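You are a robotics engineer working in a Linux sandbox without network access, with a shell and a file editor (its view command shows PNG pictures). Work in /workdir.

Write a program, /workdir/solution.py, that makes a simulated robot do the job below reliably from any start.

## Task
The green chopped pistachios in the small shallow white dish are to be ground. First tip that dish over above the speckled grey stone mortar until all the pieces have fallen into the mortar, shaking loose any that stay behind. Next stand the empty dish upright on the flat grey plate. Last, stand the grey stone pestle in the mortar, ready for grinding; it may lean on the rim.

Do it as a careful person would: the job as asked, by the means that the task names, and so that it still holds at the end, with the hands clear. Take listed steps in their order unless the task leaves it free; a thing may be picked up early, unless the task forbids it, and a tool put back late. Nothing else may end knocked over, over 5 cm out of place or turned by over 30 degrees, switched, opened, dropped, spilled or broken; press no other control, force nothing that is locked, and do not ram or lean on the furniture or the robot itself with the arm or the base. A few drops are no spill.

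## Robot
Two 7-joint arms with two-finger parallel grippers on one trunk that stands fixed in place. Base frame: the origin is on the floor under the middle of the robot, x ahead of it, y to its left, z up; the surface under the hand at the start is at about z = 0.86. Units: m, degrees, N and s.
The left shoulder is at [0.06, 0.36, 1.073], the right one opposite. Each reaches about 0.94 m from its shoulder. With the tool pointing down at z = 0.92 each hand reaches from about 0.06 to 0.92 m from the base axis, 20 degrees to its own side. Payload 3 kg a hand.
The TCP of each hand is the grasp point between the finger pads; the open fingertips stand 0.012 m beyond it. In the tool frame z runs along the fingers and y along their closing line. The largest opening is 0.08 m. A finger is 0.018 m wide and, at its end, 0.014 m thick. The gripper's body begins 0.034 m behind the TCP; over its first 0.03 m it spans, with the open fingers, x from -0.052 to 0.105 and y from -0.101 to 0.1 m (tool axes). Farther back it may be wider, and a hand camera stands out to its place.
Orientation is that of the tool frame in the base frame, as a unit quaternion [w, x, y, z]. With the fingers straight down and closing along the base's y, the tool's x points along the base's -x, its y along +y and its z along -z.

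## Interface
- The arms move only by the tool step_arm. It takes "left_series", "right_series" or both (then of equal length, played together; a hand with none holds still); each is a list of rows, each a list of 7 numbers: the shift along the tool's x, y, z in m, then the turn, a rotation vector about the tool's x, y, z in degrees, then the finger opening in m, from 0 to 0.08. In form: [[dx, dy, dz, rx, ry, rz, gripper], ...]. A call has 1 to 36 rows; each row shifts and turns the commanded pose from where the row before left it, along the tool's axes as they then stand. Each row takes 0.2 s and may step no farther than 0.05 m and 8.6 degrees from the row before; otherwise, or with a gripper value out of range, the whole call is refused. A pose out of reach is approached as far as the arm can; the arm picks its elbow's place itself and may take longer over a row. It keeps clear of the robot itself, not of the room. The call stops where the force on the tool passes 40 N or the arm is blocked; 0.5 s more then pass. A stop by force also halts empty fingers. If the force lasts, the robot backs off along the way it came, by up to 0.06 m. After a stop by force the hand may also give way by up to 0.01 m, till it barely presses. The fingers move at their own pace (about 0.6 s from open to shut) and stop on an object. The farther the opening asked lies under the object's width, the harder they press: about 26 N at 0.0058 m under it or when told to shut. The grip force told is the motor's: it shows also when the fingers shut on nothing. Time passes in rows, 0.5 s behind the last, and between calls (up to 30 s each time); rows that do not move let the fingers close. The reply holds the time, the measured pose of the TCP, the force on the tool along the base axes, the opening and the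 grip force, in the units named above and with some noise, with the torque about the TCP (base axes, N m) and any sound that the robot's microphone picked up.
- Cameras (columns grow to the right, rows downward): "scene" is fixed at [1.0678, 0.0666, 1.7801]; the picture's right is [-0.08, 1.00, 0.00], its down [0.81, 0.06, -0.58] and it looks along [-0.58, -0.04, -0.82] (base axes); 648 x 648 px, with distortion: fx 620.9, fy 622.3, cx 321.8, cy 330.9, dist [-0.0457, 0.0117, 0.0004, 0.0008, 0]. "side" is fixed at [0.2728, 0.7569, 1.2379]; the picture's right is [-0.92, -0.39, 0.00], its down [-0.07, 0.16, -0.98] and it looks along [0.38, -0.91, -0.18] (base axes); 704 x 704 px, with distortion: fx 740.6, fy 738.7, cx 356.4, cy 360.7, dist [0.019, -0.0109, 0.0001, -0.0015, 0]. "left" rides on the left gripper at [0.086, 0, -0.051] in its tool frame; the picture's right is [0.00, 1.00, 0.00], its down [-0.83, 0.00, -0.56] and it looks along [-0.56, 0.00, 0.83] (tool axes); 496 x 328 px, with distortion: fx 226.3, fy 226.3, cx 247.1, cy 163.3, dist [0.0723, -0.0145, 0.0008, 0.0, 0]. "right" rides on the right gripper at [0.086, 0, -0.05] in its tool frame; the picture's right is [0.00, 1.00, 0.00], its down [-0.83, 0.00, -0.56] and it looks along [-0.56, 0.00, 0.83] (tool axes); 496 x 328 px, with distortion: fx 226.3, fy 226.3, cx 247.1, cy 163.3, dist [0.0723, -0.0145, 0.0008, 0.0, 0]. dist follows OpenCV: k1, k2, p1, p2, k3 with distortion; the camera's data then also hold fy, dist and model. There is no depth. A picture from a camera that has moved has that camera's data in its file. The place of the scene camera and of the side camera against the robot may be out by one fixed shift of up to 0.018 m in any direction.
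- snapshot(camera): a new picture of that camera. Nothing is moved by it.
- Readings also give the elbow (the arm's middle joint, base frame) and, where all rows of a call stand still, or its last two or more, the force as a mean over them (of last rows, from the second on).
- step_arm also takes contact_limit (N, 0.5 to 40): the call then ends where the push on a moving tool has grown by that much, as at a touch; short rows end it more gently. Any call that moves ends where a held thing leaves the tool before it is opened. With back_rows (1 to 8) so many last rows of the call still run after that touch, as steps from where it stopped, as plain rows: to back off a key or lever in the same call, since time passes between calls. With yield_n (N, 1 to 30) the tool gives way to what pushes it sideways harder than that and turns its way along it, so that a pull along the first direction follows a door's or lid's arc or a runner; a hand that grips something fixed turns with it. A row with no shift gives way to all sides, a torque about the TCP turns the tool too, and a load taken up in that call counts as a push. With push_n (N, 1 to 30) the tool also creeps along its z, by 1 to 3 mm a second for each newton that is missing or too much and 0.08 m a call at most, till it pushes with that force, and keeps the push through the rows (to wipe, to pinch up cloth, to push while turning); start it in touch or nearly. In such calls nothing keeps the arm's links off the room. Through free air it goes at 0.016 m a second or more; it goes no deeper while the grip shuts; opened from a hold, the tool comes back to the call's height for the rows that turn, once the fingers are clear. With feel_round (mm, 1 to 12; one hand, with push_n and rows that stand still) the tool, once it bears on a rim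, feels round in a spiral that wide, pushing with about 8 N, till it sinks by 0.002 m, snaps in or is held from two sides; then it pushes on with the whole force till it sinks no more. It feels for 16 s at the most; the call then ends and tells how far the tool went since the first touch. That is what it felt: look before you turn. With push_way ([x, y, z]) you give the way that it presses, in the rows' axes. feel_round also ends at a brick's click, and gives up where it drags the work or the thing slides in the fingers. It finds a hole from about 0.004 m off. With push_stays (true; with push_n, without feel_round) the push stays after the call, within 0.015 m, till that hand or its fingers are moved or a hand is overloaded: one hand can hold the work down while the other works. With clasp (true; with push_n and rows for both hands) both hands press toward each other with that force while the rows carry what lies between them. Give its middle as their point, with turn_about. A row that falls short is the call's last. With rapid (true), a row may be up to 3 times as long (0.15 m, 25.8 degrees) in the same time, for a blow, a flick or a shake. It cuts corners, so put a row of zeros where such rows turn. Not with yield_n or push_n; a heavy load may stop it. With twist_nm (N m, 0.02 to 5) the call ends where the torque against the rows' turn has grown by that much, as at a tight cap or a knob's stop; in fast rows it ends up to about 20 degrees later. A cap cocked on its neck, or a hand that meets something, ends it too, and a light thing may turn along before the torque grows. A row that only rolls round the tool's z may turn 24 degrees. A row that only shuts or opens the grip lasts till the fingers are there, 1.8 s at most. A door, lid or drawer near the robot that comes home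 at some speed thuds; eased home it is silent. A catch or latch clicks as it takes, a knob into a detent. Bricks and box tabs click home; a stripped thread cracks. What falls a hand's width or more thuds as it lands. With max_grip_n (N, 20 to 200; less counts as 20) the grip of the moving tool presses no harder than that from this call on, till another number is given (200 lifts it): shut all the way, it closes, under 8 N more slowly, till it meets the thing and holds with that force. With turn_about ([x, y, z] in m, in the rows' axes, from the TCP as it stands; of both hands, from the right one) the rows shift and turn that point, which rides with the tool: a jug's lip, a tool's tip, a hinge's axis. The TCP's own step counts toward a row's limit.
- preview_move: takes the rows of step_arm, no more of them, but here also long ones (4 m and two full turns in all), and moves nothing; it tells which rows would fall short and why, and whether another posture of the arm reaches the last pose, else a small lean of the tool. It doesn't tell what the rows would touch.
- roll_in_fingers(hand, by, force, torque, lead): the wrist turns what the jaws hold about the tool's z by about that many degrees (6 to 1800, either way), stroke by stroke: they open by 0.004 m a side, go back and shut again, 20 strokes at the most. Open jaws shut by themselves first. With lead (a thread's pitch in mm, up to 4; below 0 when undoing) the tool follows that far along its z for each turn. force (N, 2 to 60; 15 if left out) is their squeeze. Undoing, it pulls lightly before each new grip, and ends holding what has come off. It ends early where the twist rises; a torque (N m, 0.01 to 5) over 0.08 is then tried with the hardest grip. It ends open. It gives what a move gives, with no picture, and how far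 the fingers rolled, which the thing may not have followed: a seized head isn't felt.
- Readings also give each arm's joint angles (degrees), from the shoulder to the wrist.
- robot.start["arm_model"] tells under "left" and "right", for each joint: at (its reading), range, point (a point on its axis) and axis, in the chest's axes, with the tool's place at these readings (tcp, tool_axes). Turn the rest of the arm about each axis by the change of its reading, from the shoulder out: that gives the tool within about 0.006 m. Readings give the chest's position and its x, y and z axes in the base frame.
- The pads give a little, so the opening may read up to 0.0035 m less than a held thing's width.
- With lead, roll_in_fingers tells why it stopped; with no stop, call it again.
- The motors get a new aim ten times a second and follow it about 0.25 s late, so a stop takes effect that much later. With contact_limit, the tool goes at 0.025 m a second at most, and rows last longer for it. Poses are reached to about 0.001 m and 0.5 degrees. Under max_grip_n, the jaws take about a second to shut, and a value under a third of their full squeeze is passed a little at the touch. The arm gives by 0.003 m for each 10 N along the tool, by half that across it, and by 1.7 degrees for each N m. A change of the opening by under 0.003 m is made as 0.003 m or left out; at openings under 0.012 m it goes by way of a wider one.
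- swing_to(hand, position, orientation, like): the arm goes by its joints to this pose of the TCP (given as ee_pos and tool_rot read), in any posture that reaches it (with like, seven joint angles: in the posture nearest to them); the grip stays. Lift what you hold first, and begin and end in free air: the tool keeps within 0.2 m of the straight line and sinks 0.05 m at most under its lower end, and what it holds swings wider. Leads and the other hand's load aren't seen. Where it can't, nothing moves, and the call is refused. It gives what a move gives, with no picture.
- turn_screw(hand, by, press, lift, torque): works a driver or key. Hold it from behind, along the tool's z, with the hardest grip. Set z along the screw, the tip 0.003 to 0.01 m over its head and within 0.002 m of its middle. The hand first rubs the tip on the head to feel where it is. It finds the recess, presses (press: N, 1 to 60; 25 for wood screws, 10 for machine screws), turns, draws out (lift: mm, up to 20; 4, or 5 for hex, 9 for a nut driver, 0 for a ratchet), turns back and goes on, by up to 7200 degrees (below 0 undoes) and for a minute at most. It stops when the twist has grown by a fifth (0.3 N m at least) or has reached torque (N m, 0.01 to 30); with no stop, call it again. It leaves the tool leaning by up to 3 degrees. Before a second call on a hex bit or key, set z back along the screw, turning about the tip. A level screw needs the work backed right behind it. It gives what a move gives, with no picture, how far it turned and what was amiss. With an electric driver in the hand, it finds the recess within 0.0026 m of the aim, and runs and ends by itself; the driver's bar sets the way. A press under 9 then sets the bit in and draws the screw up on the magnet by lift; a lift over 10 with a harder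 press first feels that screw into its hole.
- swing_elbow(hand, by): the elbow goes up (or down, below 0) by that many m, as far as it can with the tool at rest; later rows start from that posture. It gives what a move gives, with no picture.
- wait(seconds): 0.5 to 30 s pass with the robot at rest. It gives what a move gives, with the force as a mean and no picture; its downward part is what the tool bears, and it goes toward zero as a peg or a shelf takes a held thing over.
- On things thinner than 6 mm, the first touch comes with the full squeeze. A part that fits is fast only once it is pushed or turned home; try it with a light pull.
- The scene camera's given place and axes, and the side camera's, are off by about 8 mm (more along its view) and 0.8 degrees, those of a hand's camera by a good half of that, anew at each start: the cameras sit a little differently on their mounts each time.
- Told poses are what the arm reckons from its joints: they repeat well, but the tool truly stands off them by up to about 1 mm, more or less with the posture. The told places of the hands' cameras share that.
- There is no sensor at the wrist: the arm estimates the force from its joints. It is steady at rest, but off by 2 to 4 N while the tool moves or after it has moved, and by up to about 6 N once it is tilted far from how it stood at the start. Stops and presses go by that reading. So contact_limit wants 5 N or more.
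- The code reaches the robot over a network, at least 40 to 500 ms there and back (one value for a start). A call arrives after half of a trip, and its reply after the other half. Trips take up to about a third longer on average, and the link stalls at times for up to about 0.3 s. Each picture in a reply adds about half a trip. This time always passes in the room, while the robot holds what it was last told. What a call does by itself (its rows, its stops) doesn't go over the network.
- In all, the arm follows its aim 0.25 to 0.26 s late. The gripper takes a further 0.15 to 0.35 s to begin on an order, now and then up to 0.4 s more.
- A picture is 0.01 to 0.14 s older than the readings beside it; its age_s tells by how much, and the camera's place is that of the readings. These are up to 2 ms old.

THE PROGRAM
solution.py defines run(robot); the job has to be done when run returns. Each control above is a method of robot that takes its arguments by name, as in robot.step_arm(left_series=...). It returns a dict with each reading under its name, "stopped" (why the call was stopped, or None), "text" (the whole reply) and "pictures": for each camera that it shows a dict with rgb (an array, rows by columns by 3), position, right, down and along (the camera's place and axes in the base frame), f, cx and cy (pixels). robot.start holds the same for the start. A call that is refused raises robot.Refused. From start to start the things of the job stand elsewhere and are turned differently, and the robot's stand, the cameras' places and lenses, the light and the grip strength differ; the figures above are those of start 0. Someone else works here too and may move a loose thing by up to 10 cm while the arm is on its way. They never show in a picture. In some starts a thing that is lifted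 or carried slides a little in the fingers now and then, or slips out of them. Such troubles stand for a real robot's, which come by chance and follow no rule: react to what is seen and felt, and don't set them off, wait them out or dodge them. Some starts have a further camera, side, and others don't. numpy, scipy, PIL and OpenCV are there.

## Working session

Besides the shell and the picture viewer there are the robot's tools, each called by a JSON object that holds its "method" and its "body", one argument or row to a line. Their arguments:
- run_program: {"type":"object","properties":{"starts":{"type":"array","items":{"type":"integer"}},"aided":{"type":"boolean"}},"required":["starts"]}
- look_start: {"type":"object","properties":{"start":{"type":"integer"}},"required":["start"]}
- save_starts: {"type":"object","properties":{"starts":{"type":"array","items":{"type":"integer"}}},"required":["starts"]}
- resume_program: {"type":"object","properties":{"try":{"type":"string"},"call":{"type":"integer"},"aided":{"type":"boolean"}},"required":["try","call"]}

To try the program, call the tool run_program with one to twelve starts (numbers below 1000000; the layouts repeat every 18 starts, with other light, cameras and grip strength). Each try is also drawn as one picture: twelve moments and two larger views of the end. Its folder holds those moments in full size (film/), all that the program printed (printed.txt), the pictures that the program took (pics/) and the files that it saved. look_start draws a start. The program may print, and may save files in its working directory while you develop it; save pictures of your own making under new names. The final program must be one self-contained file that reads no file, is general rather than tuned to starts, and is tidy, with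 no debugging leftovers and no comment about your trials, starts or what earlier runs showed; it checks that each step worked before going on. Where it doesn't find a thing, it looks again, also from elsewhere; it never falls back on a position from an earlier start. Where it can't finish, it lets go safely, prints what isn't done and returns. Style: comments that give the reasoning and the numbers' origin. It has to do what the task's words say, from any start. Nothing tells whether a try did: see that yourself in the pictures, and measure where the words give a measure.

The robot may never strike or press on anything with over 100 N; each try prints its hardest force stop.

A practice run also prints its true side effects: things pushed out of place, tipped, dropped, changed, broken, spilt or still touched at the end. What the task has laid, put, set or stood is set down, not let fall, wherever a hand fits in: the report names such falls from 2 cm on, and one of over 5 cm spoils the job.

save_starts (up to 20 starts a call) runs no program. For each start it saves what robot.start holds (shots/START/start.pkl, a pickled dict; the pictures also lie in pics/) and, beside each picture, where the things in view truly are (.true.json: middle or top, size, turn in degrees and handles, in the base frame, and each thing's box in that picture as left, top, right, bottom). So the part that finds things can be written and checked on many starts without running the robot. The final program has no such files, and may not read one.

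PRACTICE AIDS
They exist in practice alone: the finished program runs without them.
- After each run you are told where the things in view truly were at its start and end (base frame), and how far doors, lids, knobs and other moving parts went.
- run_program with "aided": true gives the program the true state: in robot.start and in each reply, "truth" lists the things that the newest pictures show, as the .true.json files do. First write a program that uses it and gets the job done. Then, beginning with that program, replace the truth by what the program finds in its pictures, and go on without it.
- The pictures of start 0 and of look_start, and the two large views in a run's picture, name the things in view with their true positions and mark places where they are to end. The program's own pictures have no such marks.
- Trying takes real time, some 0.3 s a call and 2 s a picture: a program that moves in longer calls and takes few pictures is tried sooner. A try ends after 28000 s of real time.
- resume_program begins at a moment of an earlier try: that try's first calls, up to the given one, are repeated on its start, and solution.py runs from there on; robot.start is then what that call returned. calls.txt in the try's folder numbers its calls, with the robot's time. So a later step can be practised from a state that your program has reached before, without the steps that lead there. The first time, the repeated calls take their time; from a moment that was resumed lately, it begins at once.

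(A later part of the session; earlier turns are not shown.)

View /workdir/pics/c.png

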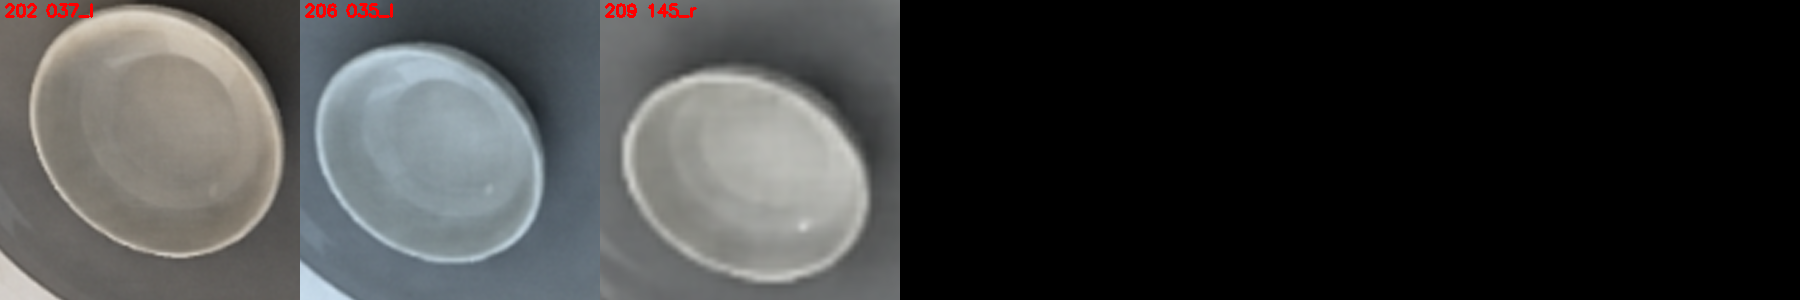

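View /workdir/pics/d.png

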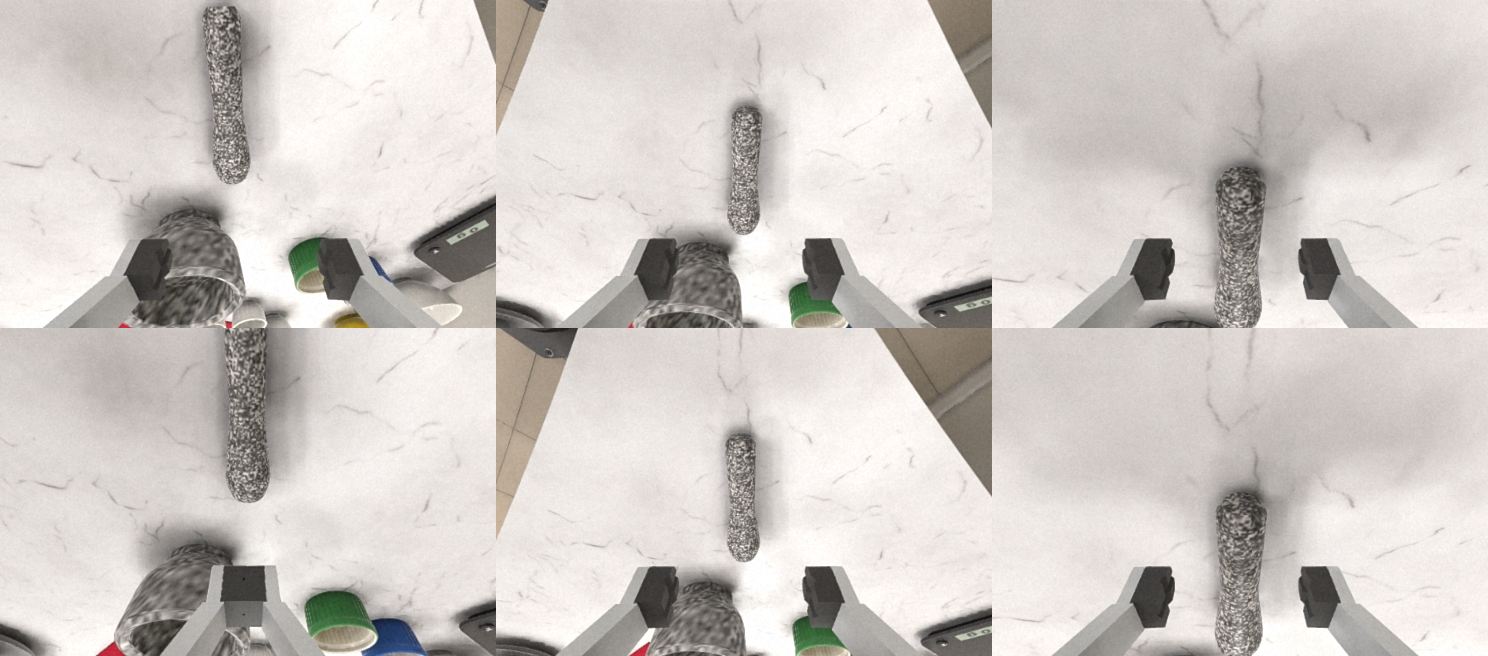

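{"method": "run_program", "body": {
  "starts": [211,212,213,214]
}}

```text
start 211: the program ran to its end; ended at 169 s after 115 calls; force stops 0; side effects: none; picture: runs/064_start211/film.png
truly, at the start (base frame, m): dish of chopped pistachios middle [0.801, 0.288, 0.875], turned 100.0 degrees; mortar middle [0.671, 0.025, 0.905], turned -119.0 degrees; side plate middle [0.63, -0.246, 0.87], turned 18.0 degrees; pestle middle [0.603, 0.384, 0.879], turned 120.0 degrees; mortar top [0.671, 0.025, 0.884], turned -119.0 degrees
truly, at the end (base frame, m): dish of chopped pistachios middle [0.631, -0.243, 0.881], turned -21.0 degrees; mortar middle [0.671, 0.025, 0.905], turned -119.0 degrees; side plate middle [0.63, -0.246, 0.87], turned 18.0 degrees; pestle middle [0.637, 0.045, 0.954], turned -31.0 degrees; mortar top [0.671, 0.025, 0.884], turned -119.0 degrees
truly, parts that move: utensil drawer slides from 0 (shut) to 340 (open) mm: 0 at the start, 0 to 0 on the way, 0 at the end; kitchen scale tare button slides from 0 (shut) to 2 (open) mm: -0 at the start, -0 to -0 on the way, -0 at the end
Trying again: the dish has shifted in the fingers.
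The job is done.

start 212: the program ran to its end; ended at 106 s after 66 calls; force stops 0; side effects: none; picture: runs/064_start212/film.png
truly, at the start (base frame, m): dish of chopped pistachios middle [0.709, 0.114, 0.875], turned -4.0 degrees; mortar middle [0.558, 0.146, 0.905], turned -168.0 degrees; side plate middle [0.537, -0.203, 0.87], turned 105.0 degrees; pestle middle [0.661, 0.326, 0.879], turned -13.0 degrees; mortar top [0.558, 0.146, 0.884], turned -168.0 degrees
truly, at the end (base frame, m): dish of chopped pistachios middle [0.534, -0.2, 0.881], turned 175.0 degrees; mortar middle [0.558, 0.146, 0.905], turned -168.0 degrees; side plate middle [0.537, -0.203, 0.87], turned 105.0 degrees; pestle middle [0.597, 0.136, 0.954], turned 164.0 degrees; mortar top [0.558, 0.146, 0.884], turned -168.0 degrees
truly, parts that move: utensil drawer slides from 0 (shut) to 340 (open) mm: 0 at the start, 0 to 0 on the way, 0 at the end; kitchen scale tare button slides from 0 (shut) to 2 (open) mm: -0 at the start, -0 to -0 on the way, -0 at the end
The job is done.

start 213: the program ran to its end; ended at 171 s after 122 calls; force stops 0; side effects: none; picture: runs/064_start213/film.png
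truly, at the start (base frame, m): dish of chopped pistachios middle [0.907, 0.287, 0.875], turned -47.0 degrees; mortar middle [0.787, 0.108, 0.905], turned 20.0 degrees; side plate middle [0.601, -0.173, 0.87], turned -136.0 degrees; pestle middle [0.597, 0.374, 0.879], turned 107.0 degrees; mortar top [0.787, 0.108, 0.884], turned 20.0 degrees
truly, at the end (base frame, m): dish of chopped pistachios middle [0.602, -0.175, 0.881], turned -44.0 degrees; mortar middle [0.787, 0.108, 0.905], turned 20.0 degrees; side plate middle [0.601, -0.173, 0.87], turned -136.0 degrees; pestle middle [0.758, 0.079, 0.954], turned 45.0 degrees; mortar top [0.787, 0.108, 0.884], turned 20.0 degrees
truly, parts that move: kitchen scale tare button slides from 0 (shut) to 2 (open) mm: -0 at the start, -0 to -0 on the way, -0 at the end; utensil drawer slides from 0 (shut) to 340 (open) mm: 0 at the start, 0 to 0 on the way, 0 at the end
The job is done.

start 214: the program ran to its end; ended at 1420 s after 805 calls; force stops 0; side effects: none; picture: runs/064_start214/film.png
truly, at the start (base frame, m): dish of chopped pistachios middle [0.769, 0.018, 0.875], turned -91.0 degrees; mortar middle [0.608, 0.159, 0.905], turned -170.0 degrees; side plate middle [0.482, -0.375, 0.87], turned 76.0 degrees; pestle middle [0.722, 0.216, 0.879], turned 95.0 degrees; mortar top [0.608, 0.159, 0.884], turned -170.0 degrees
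truly, at the end (base frame, m): dish of chopped pistachios middle [0.481, -0.37, 0.881], turned 25.0 degrees; mortar middle [0.609, 0.157, 0.905], turned -172.0 degrees; side plate middle [0.482, -0.375, 0.87], turned 76.0 degrees; pestle middle [0.642, 0.168, 0.956], turned -164.0 degrees; mortar top [0.609, 0.157, 0.884], turned -172.0 degrees
truly, parts that move: kitchen scale tare button slides from 0 (shut) to 2 (open) mm: -0 at the start, -0 to -0 on the way, -0 at the end; utensil drawer slides from 0 (shut) to 340 (open) mm: 0 at the start, 0 to 0 on the way, 0 at the end
Trying again: the left arm stopped: stopped in row 4 (left hand): the held thing left the tool; the commanded pose is now the measured one.
Trying again: the dish is no longer where it was.
Not done: some pistachios lie on the table.
```

View /workdir/runs/064_start214/film.png

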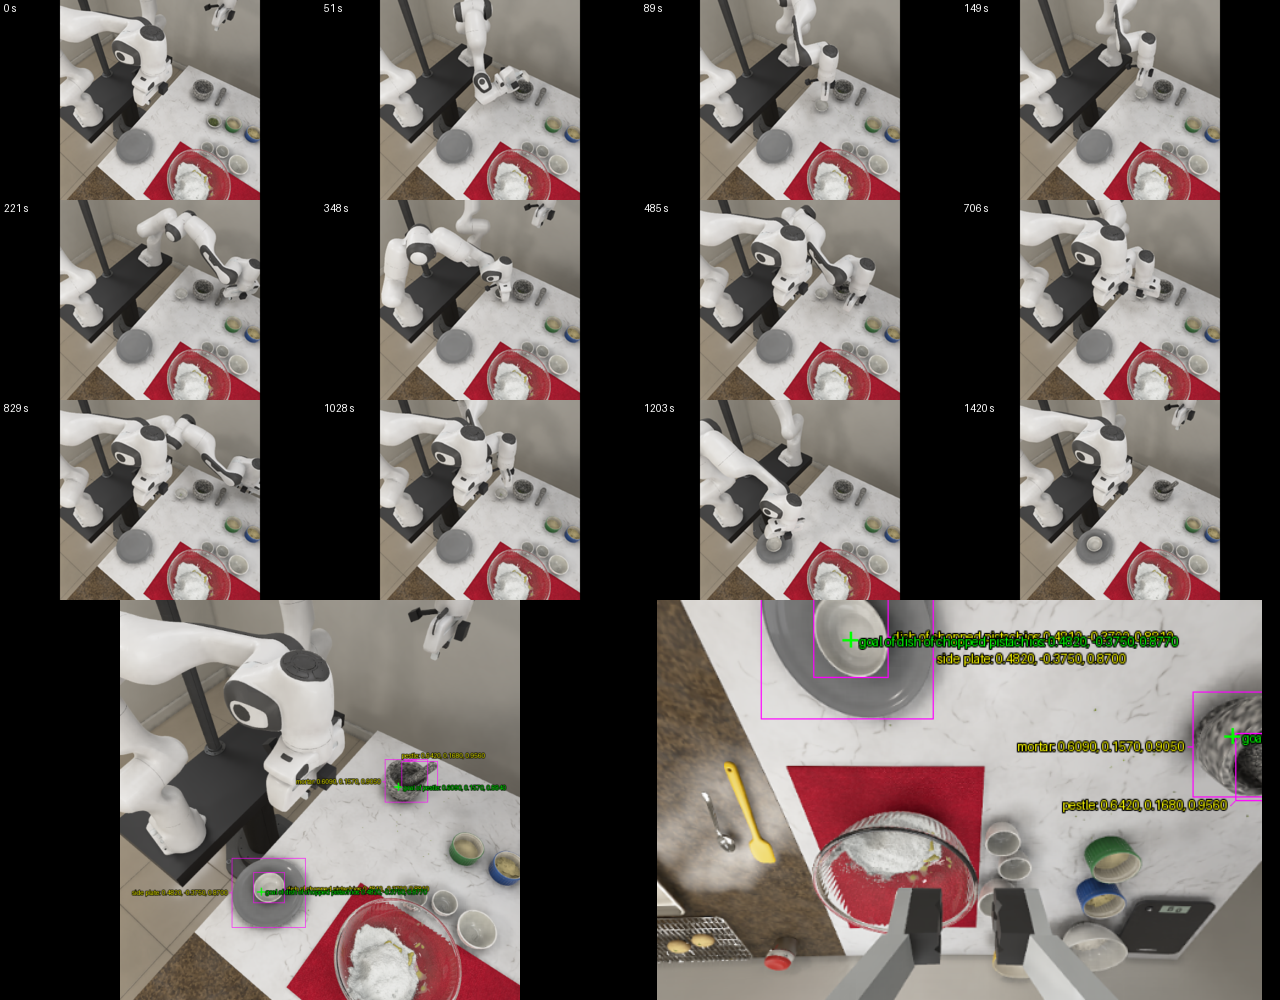

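```bash
cd /workdir; head -40 runs/064_start214/calls.txt | tr '\n' ';'; ls runs/064_start214/pics | grep png | head -20 | tr '\n' ' ';  ls runs/064_start214/pics | grep png | tail -40 | tr '\n' ' '
```

```text
1 2.1 s snapshot;2 2.1 s snapshot;3 4.1 s preview_move;4 7.1 s step_arm;5 7.2 s preview_move;6 12.6 s step_arm;7 14.3 s step_arm;8 14.4 s snapshot;9 16.0 s step_arm;10 16.1 s snapshot;11 16.9 s step_arm;12 19.1 s step_arm;13 21.7 s step_arm;14 23.2 s step_arm;15 23.3 s snapshot;16 23.7 s preview_move;17 25.1 s step_arm;18 25.8 s step_arm;19 25.9 s snapshot;20 26.0 s snapshot;21 26.9 s preview_move;22 27.0 s preview_move;23 31.3 s step_arm;24 32.5 s step_arm;25 32.5 s snapshot;26 34.2 s step_arm;27 34.2 s snapshot;28 35.1 s step_arm;29 37.3 s step_arm;30 39.6 s step_arm;31 41.1 s step_arm;32 41.2 s snapshot;33 41.5 s preview_move;34 44.0 s step_arm;35 44.1 s snapshot;36 50.9 s step_arm;37 51.0 s snapshot;38 54.2 s step_arm;39 54.3 s preview_move;40 59.1 s step_arm;000_left.png 000_right.png 000_scene.png 000_side.png 001_left.png 002_right.png 010_left.png 012_left.png 018_left.png 023_left.png 024_right.png 030_left.png 032_left.png 038_left.png 042_left.png 045_left.png 055_left.png 056_right.png 061_left.png 064_left.png 739_left.png 741_left.png 748_left.png 749_right.png 753_right.png 755_right.png 759_right.png 762_right.png 770_right.png 772_right.png 776_right.png 779_right.png 786_right.png 788_right.png 792_right.png 795_right.png 805_left.png 807_left.png 812_left.png 815_left.png 817_left.png 821_left.png 827_left.png 828_left.png 829_right.png 835_left.png 837_left.png 842_left.png 846_left.png 848_left.png 855_left.png 856_right.png 860_left.png 861_right.png 862_left.png 863_right.png 864_left.png 865_right.png 866_left.png 867_right.png 
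```

```bash
cd /workdir; python3 - <<'EOF'
import cv2, numpy as np
r='/workdir/runs/064_start214/pics/'
ims=[cv2.imread(r+n+'.png') for n in ('012_left','018_left','023_left','030_left','032_left','055_left')]
cv2.imwrite('/workdir/pics/d.png', np.vstack([np.hstack(ims[:3]),np.hstack(ims[3:])]))
ims=[cv2.resize(cv2.imread(r+n+'.png'),None,fx=1.9,fy=1.9,interpolation=cv2.INTER_CUBIC) for n in ('805_left','828_left','835_left','860_left')]
cv2.imwrite('/workdir/pics/c.png', np.vstack([np.hstack(ims[:2]),np.hstack(ims[2:])]))
EOF
```

```text
(no output)
```

View /workdir/pics/d.png

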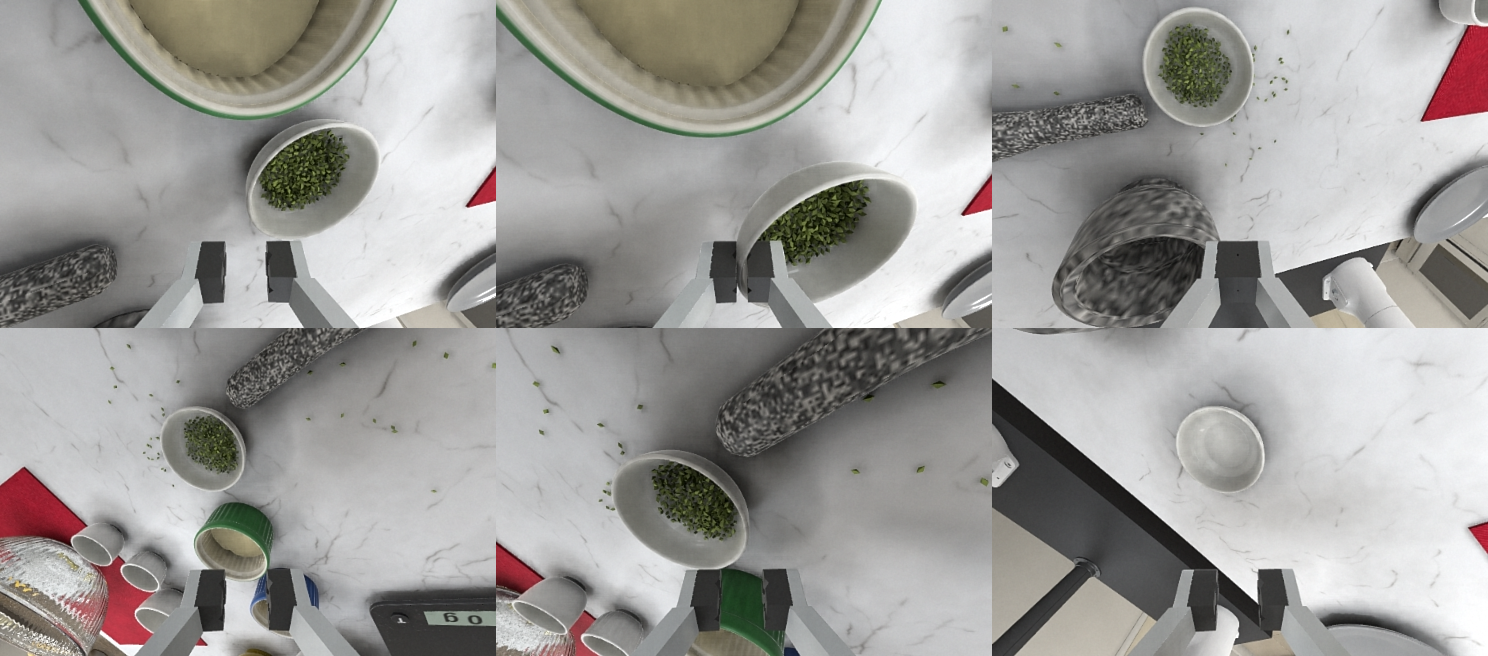

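View /workdir/pics/c.png

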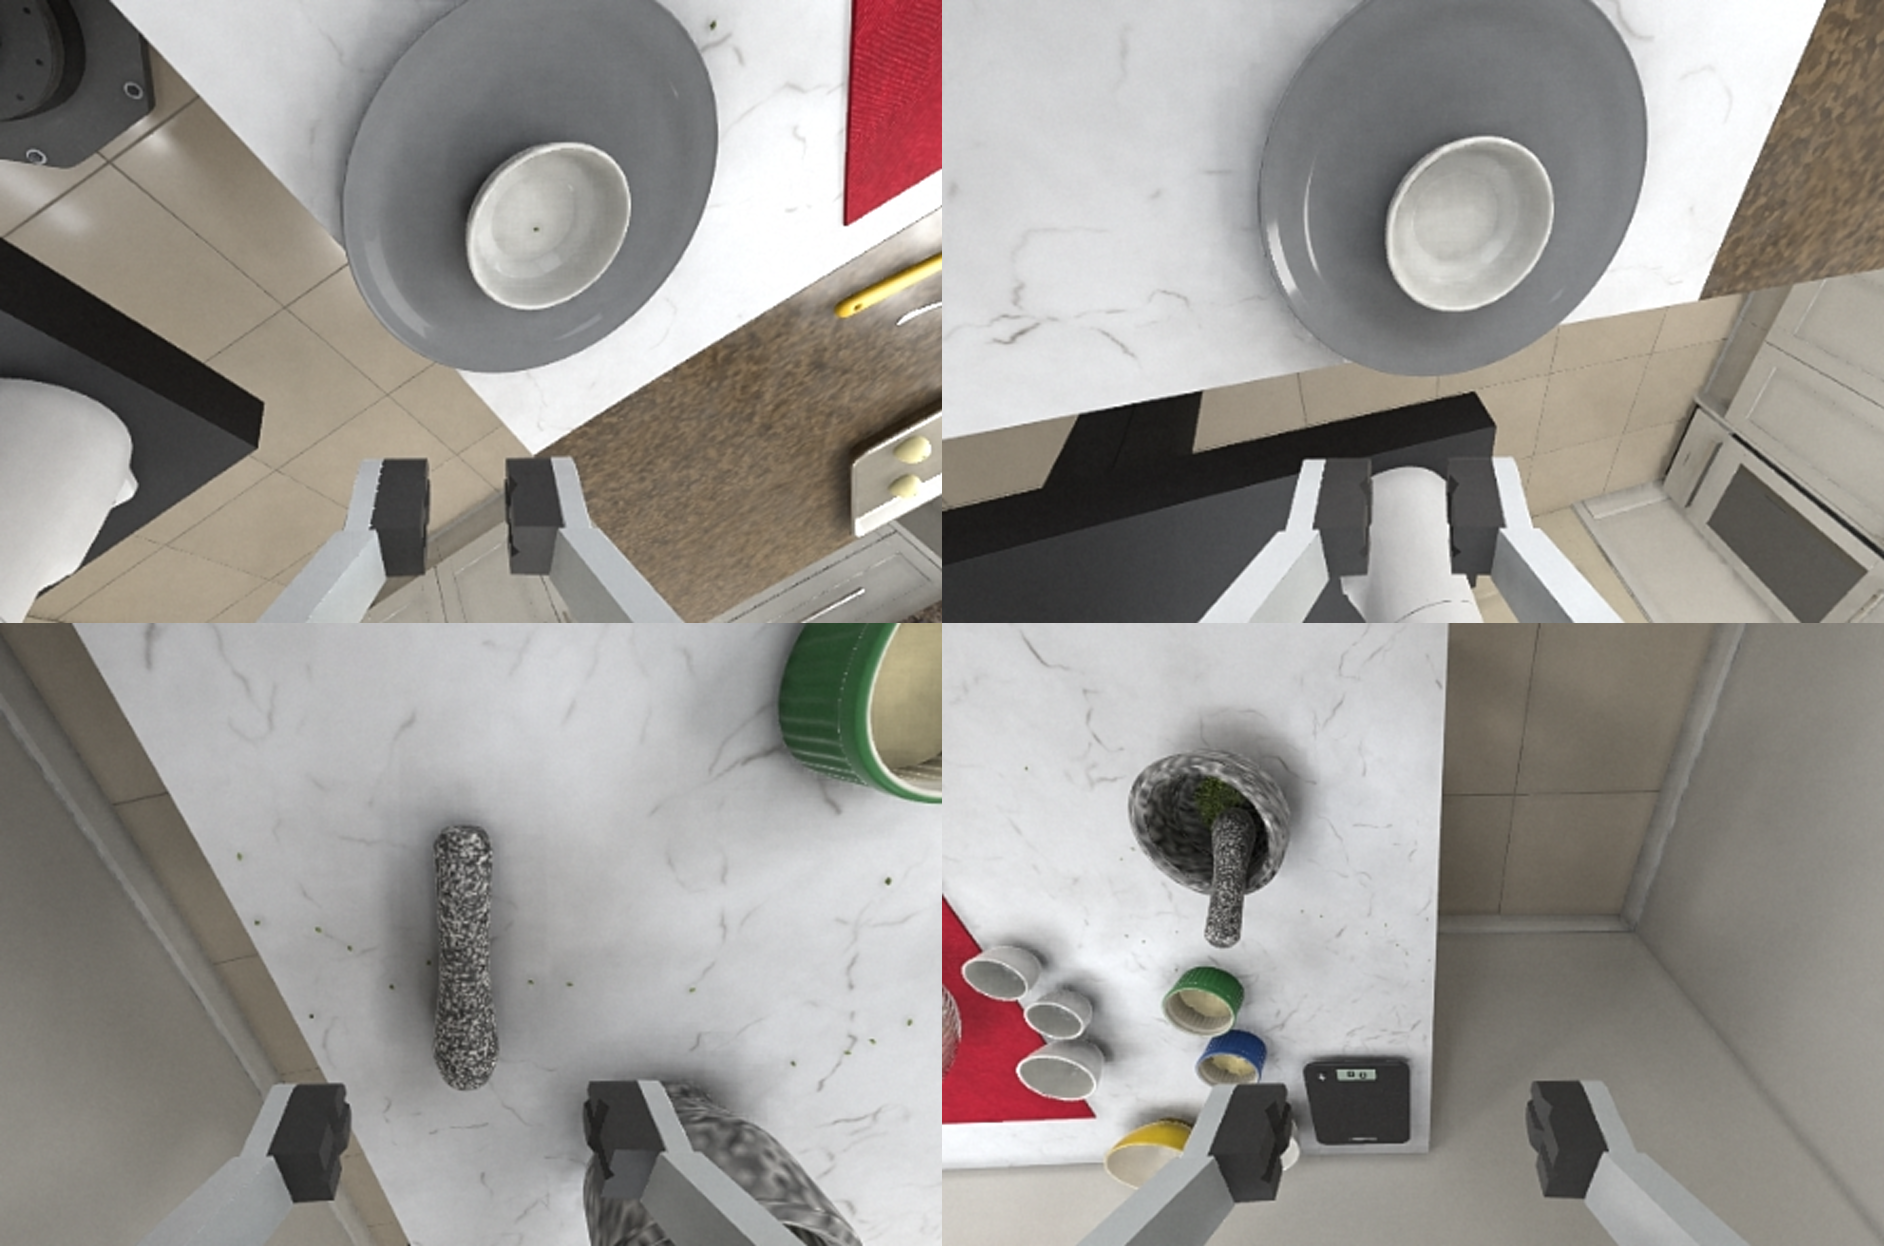

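```bash
cd /workdir; python3 dev/close.py 211:.631,-.243:.671,.025 212:.534,-.2:.558,.146 213:.602,-.175:.787,.108; python3 - <<'EOF'
import cv2, numpy as np, glob
a=cv2.imread('/workdir/pics/a.png')[:, :900]; b=cv2.imread('/workdir/pics/b.png')[:, :1350]
f=[cv2.resize(cv2.imread(sorted(glob.glob(f'/workdir/runs/064_start{s}/film/*.png'))[-1])[:,120:520],(450,450)) for s in (211,212,213)]
cv2.imwrite('/workdir/pics/c.png', np.vstack([cv2.resize(a,(1350,450)), b, np.hstack(f)]))
EOF
cat src/b_vision.py
```

```text
# ---------------------------------------------------------------- pictures

SCATTER = heading(np.arange(24) * 137.5) * np.sqrt(np.linspace(0.02, 1, 24))[:, None]      # spread over a unit disc


def blur(image, sigma):
    return cv2.GaussianBlur(image, (0, 0), sigma)


class View:
    """A picture with its camera, and the maps that the shape fits sample.

    Brightness and colour are taken as logarithms, so that differences are ratios and hold in any light.
    """

    def __init__(self, picture, shift=0.0):
        self.eye = np.array(picture['position'], float) + shift
        self.axes = np.array([picture['right'], picture['down'], picture['along']], float)
        self.focal = np.array([picture['f'], picture.get('fy', picture['f'])])
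        self.centre = np.array([picture['cx'], picture['cy']])
        self.dist = picture.get('dist', np.zeros(5))
        self.rgb = picture['rgb'].astype(np.float32)
        self.clear = np.ones(self.rgb.shape[:2], np.uint8)
        self.needed = 0.85

    def project(self, points):
        """Pixels (column, row) of points; those behind or far beside the camera land outside the picture."""
        local = (points - self.eye) @ self.axes.T
        x, y = np.moveaxis(local[..., :2] / np.maximum(local[..., 2:], 1e-4), -1, 0)
        k1, k2, p1, p2, k3 = self.dist
        r2 = np.minimum(x * x + y * y, 2.5)       # the lens polynomial holds only about as far as the corners
        gain = 1 + r2 * (k1 + r2 * (k2 + r2 * k3))
        bent = np.stack([x * gain + 2 * p1 * x * y + p2 * (r2 + 2 * np.minimum(x * x, r2)),
                         y * gain + 2 * p2 * x * y + p1 * (r2 + 2 * np.minimum(y * y, r2))], -1)
        bent[(x * x + y * y > 2.5) | (local[..., 2] < 0.01)] = -9
        return bent * self.focal + self.centre

    def sample(self, points, *maps):
        """For each point: whether it is in clear view, and the value of each map there."""
        where = np.moveaxis(self.project(points), -1, 0)[::-1]
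        seen = ndimage.map_coordinates(self.clear, where, order=0) > 0
        return [seen] + [ndimage.map_coordinates(m, where, order=1) for m in maps]

    def hide(self, corners):
        """Leave out what the convex body with these corners covers."""
        pixels = self.project(corners)
        pixels = pixels[np.abs(pixels - self.centre).max(1) < 8 * self.focal[0]]
        if len(pixels) > 2:
            cv2.fillConvexPoly(self.clear, cv2.convexHull(np.round(pixels).astype(np.int32)), 0)

    def hide_balls(self, centres, radii):
        for outline in circle(self, centres, unit(centres - self.eye), radii[:, None, None] * 1.1, 12)[0]:
            self.hide(outline)

    def without(self, bodies, needed):
        """A copy with convex bodies left out, in which this share of a shape has to show."""
        view = copy.copy(self)
        view.clear, view.needed = self.clear.copy(), needed
        for corners in bodies:
            view.hide(corners)
        return view

    def through(self, rim, needed):
        """A copy of just what shows through an opening."""
        view = self.without([rim], needed)
        view.clear = self.clear - view.clear
        return view

    def share(self, values, seen):
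        """Mean over the points in view; a shape of which too little shows counts for less."""
        return np.sum(values * seen, -1) / np.maximum(seen.sum(-1), self.needed * seen.shape[-1])

    def pixel(self, points):
        """Size of a pixel at these points."""
        return norm(points - self.eye, axis=-1, keepdims=True) / self.focal[0]

    @cached_property
    def raw(self):
        return np.log(self.rgb.mean(2) + 20)       # the offset keeps the grain of dark parts small

    @cached_property
    def light(self):
        return blur(self.raw, 0.8)

    @cached_property
    def even(self):
        """Brightness with the speckle evened out and the edges kept."""
        return blur(cv2.medianBlur(self.raw, 5), 0.6)

    @cached_property
    def tint(self):
        """log(green/red) and log(green/blue), against the picture's bright, pale parts (marble, robot)."""
        red, green, blue = np.moveaxis(np.log(blur(self.rgb, 1.0) + 12), -1, 0)
        tint = np.stack([green - red, green - blue])
        pale = (self.light > np.percentile(self.light, 70)) & (np.abs(tint).max(0) < 0.3)
        return tint - (np.median(tint[:, pale], axis=1)[:, None, None] if pale.any() else 0)

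    @cached_property
    def grey(self):
        return ramp(np.abs(self.tint).max(0), 0.24, 0.14)

    @cached_property
    def green(self):
        """Pistachio colour: yellowish green, unlike both the pure green ramekin and the yellow foods."""
        over_red, over_blue = self.tint
        return ramp(over_blue, 0.15, 0.3) * ramp(over_red, 0.0, 0.06) * ramp(over_red / np.maximum(over_blue, 0.1), 0.8, 0.55)

    @cached_property
    def crumbs(self):
        """The share that loose pieces cover: dark dots that are greener than the ground between them."""
        ground = np.float32(cv2.morphologyEx(self.light, cv2.MORPH_BLACKHAT, np.ones((15, 15))) < 0.08)
        over_red, over_blue = [tint - blur(tint * ground, 8) / (blur(ground, 8) + 1e-3) for tint in self.tint]
        return blur((1 - ground) * (over_blue > 0.03) * (over_red > 0), 2)

    @cached_property
    def speckle(self):
        """Contrast of light and dark specks side by side, which no edge or shadow has, less the camera's grain."""
        size = np.clip(0.009 * self.focal[0] / max(self.eye[2] - TABLE - MORTAR_H, 0.05), 7, 21)      # specks are up to 0.009 m wide
        fine, window = blur(self.raw, 0.7), np.ones((int(size) | 1,) * 2, np.uint8)
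        specks = np.minimum(*[blur(cv2.morphologyEx(fine, kind, window), 1.5) for kind in (cv2.MORPH_TOPHAT, cv2.MORPH_BLACKHAT)])
        level = np.exp(self.even)
        return np.maximum(specks - 1.5 * np.median(specks * level) / level, 0)

    @cached_property
    def stone(self):
        return ramp(self.speckle, 0.004, 0.02) * self.grey

    @cached_property
    def plain(self):
        """Grey or white surface without edges; the median passes over the marble's thin veins."""
        detail = cv2.medianBlur(np.abs(self.light - blur(self.raw, 2.5)), 5)
        return ramp(detail, 0.022, 0.010) * self.grey


def climb(score, guess, step, rounds):
    """Maximise score(candidates, coarseness) on ever finer lattices; coarseness halves from 1."""
    guess, step = np.array(guess, float), np.array(step, float)
    offsets = lattice(*[range(-2, 3) if len(guess) <= 3 else range(-1, 2)] * len(guess))
    offsets = offsets[np.argsort(np.abs(offsets).sum(1), kind='stable')]      # a tie stays put
    for coarse in 0.5 ** np.arange(rounds):
        for _ in range(4):
            candidates = guess + offsets * step * coarse
            values = score(candidates, coarse)
            guess = candidates[values.argmax()]
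            if np.abs(offsets[values.argmax()]).max() < np.abs(offsets).max():
                break
    return guess, values.max()


def search(score, candidates, step, rounds, tries=3, spacing=0.04):
    """Climb from the best few candidates that lie apart; gives the best fit and its score."""
    values = np.concatenate([score(part, 1.0) for part in np.array_split(candidates, len(candidates) // 2000 + 1)])
    fits = []
    for _ in range(tries):
        best = candidates[values.argmax()]
        fits.append(climb(score, best, step, rounds))
        values[apart(candidates, best) < spacing] = -np.inf
    return max(fits, key=lambda fit: fit[1])


def places(step, near=None, within=0.13):
    """Lattice of (x, y) over the whole table, or round a place as far as a thing may have been moved."""
    if near is None:
        return lattice(*[np.arange(low, high, step) for low, high in AREA])
    span = np.arange(-within, within + step / 2, step)
    return np.asarray(near)[:2] + lattice(span, span)


def across(view, points, normals, width, *maps):
    """Each map's values a width (at least 1.3 pixels) inside and outside an outline."""
    reach = normals * np.maximum(width, 1.3 * view.pixel(points))
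    inner, outer = view.sample(points - reach, *maps), view.sample(points + reach, *maps)
    return [inner[0] & outer[0]] + inner[1:] + outer[1:]


def step_across(view, points, normals, width, image):
    """The sharp part of the rise in brightness outward; the even slope of a soft shadow cancels."""
    seen, inner, outer = across(view, points, normals, width, image)
    seen_far, far_inner, far_outer = across(view, points, 2.5 * normals, width, image)
    return seen & seen_far, (outer - inner) - (far_outer - far_inner) / 2.5


def circle(view, centres, axes, radius, count):
    """Points of circles, with their outward normals as the camera sees them."""
    first = unit(np.cross(axes, [0.6, 0.8, 0.01]))[..., None, :]
    second = np.cross(axes[..., None, :], first)
    angle = np.linspace(0, 2 * np.pi, count, endpoint=False)[:, None]
    spokes = np.cos(angle) * first + np.sin(angle) * second
    points = centres[:, None] + radius * spokes
    normals = unit(np.cross(points - view.eye, np.cross(axes[..., None, :], spokes)))
    return points, normals * np.sign(dot(normals, spokes))


def stone_score(view, points, normals, core, width):
    """How well speckled stone fills an outline, with bright marble round it."""
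    seen, stone, light = view.sample(core, view.stone, view.even)
    filled = view.share(stone, seen)
    shade = np.sum(light * seen, 1, keepdims=True) / np.maximum(seen.sum(1, keepdims=True), 1)
    seen, stone, grey, light = view.sample(points + normals * (width + 4 * view.pixel(points)), view.stone, view.grey, view.even)
    free = view.share((1 - stone) * grey * ramp(light - shade, -0.3, 0.1), seen)
    return filled * free


def stone_evidence(view, points, normals, core, width):
    """Signs for an outline less signs against it, so that nothing is gained by sliding it into or out of view.

    The speckle tells the stone from its shadow; the sharp edge helps where a far camera blurs the speckle away.
    """
    seen, inner, outer = across(view, points + 0.0025 * normals, 2 * normals, width, view.speckle)
    signs = seen * ((inner - outer) / (inner + outer + 0.01) - 0.3)
    seen, rise = step_across(view, points, normals, width, view.even)
    signs += 0.6 * seen * np.tanh(rise / 0.12)
    seen, stone = view.sample(core, view.stone)
    return signs.mean(1) + np.mean(seen * (stone - 0.5), 1) + 0.5 * stone_score(view, points, normals, core, width)


def round_outline(view, poses, rings, count):
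    """Points and normals of the outline of a round thing, given as rings (radius, height), and points inside it."""
    origin, axis = poses[:, None, :3, 3], poses[:, None, :3, 2]
    sight = unit(origin + axis * rings[:, 1].mean() - view.eye)
    side = unit(np.cross(sight, axis) + 1e-6)
    angle = np.linspace(0.05, 2 * np.pi + 0.05, count, endpoint=False)[:, None]
    normals = np.cos(angle) * side + np.sin(angle) * np.cross(side, sight)
    for _ in range(2):
        # The outline in each direction is the ring that reaches out farthest; the second pass adds perspective.
        radial = normals - axis * dot(normals, axis)
        ring = rings[np.argmax(norm(radial, axis=-1, keepdims=True) * rings[:, 0] + dot(normals, axis) * rings[:, 1], -1)]
        points = origin + unit(radial) * ring[..., :1] + axis * ring[..., 1:]
        ray = unit(points - view.eye)
        normals = unit(normals - ray * dot(normals, ray))
    middle = points.mean(1, keepdims=True)
    return points, normals, middle + (points - middle) * np.resize([0.8, 0.6, 0.8, 0.3], count)[:, None]


def mortar_outline(view, xy, count):
    return round_outline(view, shift(on_table(xy)), MORTAR_RINGS, count)


def find_mortar(view, near):
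    def edges(xy, coarse):
        """The outline but for the foot, which is lost in shadow, and the edge of the dark bore."""
        points, normals, _ = mortar_outline(view, xy, 72)
        seen, rise = step_across(view, points, normals, 0.004 * coarse + 0.001, view.even)
        outline = np.tanh(rise / 0.15) * seen * (points[..., 2] > TABLE + 0.05)
        points, normals = circle(view, on_table(xy, MORTAR_H), UP, 0.0525, 72)
        seen, rise = step_across(view, points, normals, 0.004 * coarse + 0.001, view.even)
        on_rim = view.sample(points + 0.005 * normals, view.stone)[1]
        return np.mean(outline + 0.6 * on_rim * np.tanh(rise / 0.15) * seen, 1)

    xy, _ = search(lambda xy, coarse: stone_evidence(view, *mortar_outline(view, xy, 36), 0.005 * coarse), places(0.016, near), (0.008, 0.008), 2)
    xy, edge = search(edges, places(0.004, xy, 0.048), (0.002, 0.002), 4, spacing=0.01)
    return shift(on_table(xy)), min(stone_score(view, *mortar_outline(view, xy[None], 36), 0.003)[0] / 0.42, edge / 0.18)


def find_plate(view, near):
    def edges(xy, coarse):
        """Toward the camera the plate's shadow may be darker than the plate."""
        points, normals = circle(view, on_table(xy, PLATE_H), UP, PLATE_R, 90)
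        seen, rise = step_across(view, points, normals, 0.002 * coarse + 0.001, view.light)
        return view.share(np.tanh(np.where(normals[..., 2] < -0.3, np.abs(rise) / 2, rise) / 0.06), seen)

    def filling(xy, coarse):
        """An evenly grey disc, darker than the marble beyond its shadow."""
        centres = on_table(xy, PLATE_H)
        points, normals = circle(view, centres, UP, PLATE_R, 36)
        seen, grey, inner = view.sample(points - (points - centres[:, None]) * np.resize([0.1, 0.1, 0.4], 36)[:, None], view.grey, view.light)
        shade = np.sum(inner * seen, 1, keepdims=True) / np.maximum(seen.sum(1, keepdims=True), 1)
        even = view.share(ramp(np.abs(inner - shade), 0.35, 0.15) * grey, seen)
        seen, grey, outer = view.sample(points + normals * 0.016, view.grey, view.light)
        return even * view.share(ramp(outer - shade, 0.1, 0.25) * grey, seen)

    xy, _ = search(filling, places(0.012, near), (0.006, 0.006), 1)
    xy, edge = search(edges, places(0.003, xy, 0.036), (0.002, 0.002), 4, tries=1)
    return shift(on_table(xy)), filling(xy[None], 0.4)[0] * edge / 0.36


def pestle_outline(view, poses):
    """Points and normals of the pestle's outline, and points inside it."""
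    balls = carried(poses, np.outer(PESTLE_BALLS[:, 0], X))
    side = unit(np.cross(poses[:, None, :3, 0], balls - view.eye))
    lengthwise = unit(np.cross(balls - view.eye, side))
    angle = np.radians(np.linspace(-65, 65, 7))[:, None]
    thick_cap = np.sin(angle) * side[:, :1] - np.cos(angle) * lengthwise[:, :1]
    thin_cap = np.sin(angle) * side[:, -1:] + np.cos(angle) * lengthwise[:, -1:]
    normals = np.concatenate([side, -side, thick_cap, thin_cap], 1)
    ball = list(range(len(PESTLE_BALLS))) * 2 + [0] * len(angle) + [-1] * len(angle)
    spokes = normals * PESTLE_BALLS[ball, 1:]
    return balls[:, ball] + spokes, normals, balls[:, ball] + 0.45 * spokes


def pestle_evidence(view, poses, coarse):
    return stone_evidence(view, *pestle_outline(view, poses), 0.003 * coarse)


def pestle_score(view, poses):
    return stone_score(view, *pestle_outline(view, poses), 0.002) / 0.7


def find_pestle(view, near, last, trust, on_end):
    """The pestle on the table.  Its bulb is blunt, so once it has been raised it may also stand there on end."""
    def lying(fits):
        return pose(turn(UP, fits[:, 2]), on_table(fits)) @ RESTING['pestle']

    def upright(fits):
        return pose(turn(Y, -90), on_table(fits, BULB))

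    def rate(poses):
        return lambda fits, coarse: pestle_evidence(view, poses(fits), coarse)

    spots = places(0.008, near)
    seen, stone = view.sample(on_table(spots, BULB), view.stone)
    spots = spots[seen & (stone > 0.4)]
    if not len(spots):
        return pose(), 0.0
    angles, step = np.arange(0.0, 180, 12), (0.004, 0.004, 5)
    fit, _ = search(rate(lying), np.column_stack([np.repeat(spots, len(angles), 0), np.tile(angles, len(spots))]), step, 2)
    # The lattice is too coarse for a close look along the shaft, so the last pose is tried as well.
    guesses = [fit, fit + [0, 0, 180]] + ([] if near is None else [(*near[:2], bearing(last[:3, 0]))])
    poses = lying(np.array([climb(rate(lying), guess, step, 4)[0] for guess in guesses]))
    if on_end:
        poses = np.concatenate([poses, upright(search(rate(upright), spots, step[:2], 4)[0][None])])
    # Its shadow may pass for the bulb; so if both ends fit about alike, it is taken to point as it last did.
    best = np.argmax(pestle_evidence(view, poses, 1 / 8) + trust * poses[:, :3, 0] @ last[:3, 0])
    return poses[best], pestle_score(view, poses)[best]


def find_pestle_in_mortar(view, mortar):
    """The pestle leaning in the mortar.  The end that sticks out helps to place it, but is no proof, since a pestle
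    that lies behind the mortar looks the same.  The proof is the light shaft against the dark bore."""
    outside = view.without([hull('mortar', mortar)], 0.15)
    inside = view.through(carried(mortar, heading(np.arange(0.0, 360, 10)) * MORTAR_BORE + UP * MORTAR_H), 0.25)
    light = blur(view.raw, max(0.002 / view.pixel(mortar[:3, 3] + UP * MORTAR_H)[0], 0.8))

    def poses(fits):
        return mortar @ spin(UP, fits[:, 0]) @ leaning(fits[:, 1].clip(5, 52))

    def against_bore(poses):
        balls = carried(poses, np.outer(PESTLE_BALLS[:, 0], X))
        side = unit(np.cross(poses[:, None, :3, 0], balls - view.eye)) * PESTLE_BALLS[:, 1:]
        seen, level = inside.sample(balls + np.multiply.outer([-1.4, -0.5, 0.5, 1.4], side), light)
        return inside.share(np.minimum(level[1] - level[0], level[2] - level[3]).clip(-0.8, 0.8), seen.all(0))

    fit, _ = search(lambda fits, coarse: pestle_evidence(outside, poses(fits), coarse) + 0.8 * against_bore(poses(fits)),
                    lattice(np.arange(0.0, 360, 8), np.arange(8.0, 53, 4)), (4, 2), 3, spacing=20)
    return poses(fit[None])[0], against_bore(poses(fit[None]))[0] / 0.35


def find_dish(view, near, filled, base):
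    """The upright dish, standing so high over the table.  While it is sure to be filled, that tells it from the bowls."""
    def heap(xy, _):
        seen, green = view.sample(on_table(xy, base + 0.011)[:, None] + 0.026 * SCATTER, view.green)
        seen_round, grey = view.sample(on_table(xy, base + DISH_H)[:, None] + heading(np.arange(0.0, 360, 20)) * 0.046, view.grey)
        return view.share(green, seen) * view.share(grey, seen_round)

    def rim(xy, coarse):
        """A line that is brighter than both the shaded inner wall and what lies outside."""
        centres = on_table(xy, base + DISH_H)
        points, normals = circle(view, centres, UP, DISH_R - 0.0006, 48)
        seen, inner, outer = across(view, points, normals, 0.002 * coarse + 0.0025 + view.pixel(points), view.light)
        _, crest, grey = view.sample(points, view.light, view.grey)
        line = view.share((np.tanh((crest - inner) / 0.05) + np.tanh((crest - outer) / 0.05)) / 2 * grey, seen)
        if filled:
            return line
        seen, inside, grey, green = view.sample(centres[:, None] + 0.033 * SCATTER, view.light, view.grey, view.green)
        white = ramp(np.abs(inside - np.median(crest, 1, keepdims=True)), 0.45, 0.3) * grey
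        return line * view.share(np.maximum(white, green), seen)

    if not filled:
        xy, line = search(rim, places(0.003, near), (0.001, 0.001), 3, spacing=0.006)
        return shift(on_table(xy, base + DISH_H)), line / 0.38
    xy, green = search(heap, places(0.01, near), (0.005, 0.005), 2)
    xy, line = search(rim, places(0.002, xy, 0.024), (0.001, 0.001), 3, spacing=0.006)
    return shift(on_table(xy, base + DISH_H)), min(green / 0.4, line / 0.3)


def fit_held_dish(view, tool, as_taken):
    """The dish's pose in the tool frame: it may have slid along or across the pads, or tilted about the pinch."""
    def poses(fits):
        return shift(fits[:, :2] @ [X, UP]) @ spin(Y, fits[:, 2]) @ as_taken

    def edges(fits, coarse):
        """The outline, against any background, and the rim's edge over the darker inside."""
        placed, width = tool @ poses(fits), 0.001 * coarse + 0.0006
        seen, rise = step_across(view, *round_outline(view, placed, DISH_RINGS, 60)[:2], width, view.light)
        outline = np.mean(np.tanh(np.abs(rise) / 0.1) * seen, 1)
        seen, rise = step_across(view, *circle(view, placed[:, :3, 3], placed[:, :3, 2], DISH_R - 0.002, 60), width, view.light)
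        return outline + np.mean(np.tanh(rise / 0.1) * seen, 1) - 0.015 * np.abs(fits[:, 2])

    guesses = lattice(np.linspace(-0.008, 0.008, 9), np.linspace(-0.004, 0.012, 11), [-6, 0, 6])
    return poses(search(edges, guesses, (0.001, 0.001, 2), 3, spacing=0.002)[0][None])[0]


def fit_held_pestle(view, tool, as_taken):
    """The pestle's pose in the tool frame: it may have swung more or less than planned, though rarely by much."""
    angles = np.arange(-66.0, 31, 2)
    poses = as_taken @ shift(X * PESTLE_KNOB) @ spin(Y, -angles) @ shift(X * -PESTLE_KNOB)
    return poses[np.argmax(pestle_evidence(view, tool @ poses, 0.4) + 0.7 * pestle_score(view, tool @ poses) - 0.1 * np.sqrt(np.abs(angles) / 5))]


def green_area(view, dish):
    """How much pistachio colour shows through the dish's rim, in square mm."""
    inside = view.through(carried(dish, heading(np.arange(0.0, 360, 10)) * (DISH_R - 0.002)), 1)
    return np.sum(view.green * inside.clear) * (1000 * view.pixel(dish[:3, 3])[0]) ** 2


def camera_shift(view, tool, opening):
    """How far a hand's camera sits off its told place, in tool axes, from where it sees the dark finger pads.

    The pads are 0.1 m from the lens, so they show a shift well, and the camera's small turn hardly matters.
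    """
    x, tip, back, thick = PAD
    edges = [((x, 0.003, tip), (x, thick - 0.001, tip), (1, 0, 1)), ((-x, 0.003, back), (-x, thick - 0.001, back), (-1, 0, -1)),
             ((x, thick, tip), (x, thick, back), (0, 1, 0)), ((x, thick, back), (-x, thick, back), (0, 1, 0))]
    points = np.concatenate([np.linspace(a, b, 9)[1:-1] for a, b, _ in edges]) + [0, opening / 2, 0]
    normals = np.repeat([unit(np.array(n, float)) for _, _, n in edges], 7, 0)
    points = carried(tool, np.concatenate([points, points * [1, -1, 1]]))
    normals = np.concatenate([normals, normals * [1, -1, 1]]) @ tool[:3, :3].T

    def score(shifts, coarse):
        seen, inner, outer = across(view, points - (shifts @ tool[:3, :3].T)[:, None], normals, 0.002 * coarse, view.light)
        return view.share(np.tanh((outer - inner) / 0.5), seen)

    return search(score, lattice(*[np.arange(-0.012, 0.0121, 0.002)] * 3), (0.001,) * 3, 4, spacing=0.004)[0]
```

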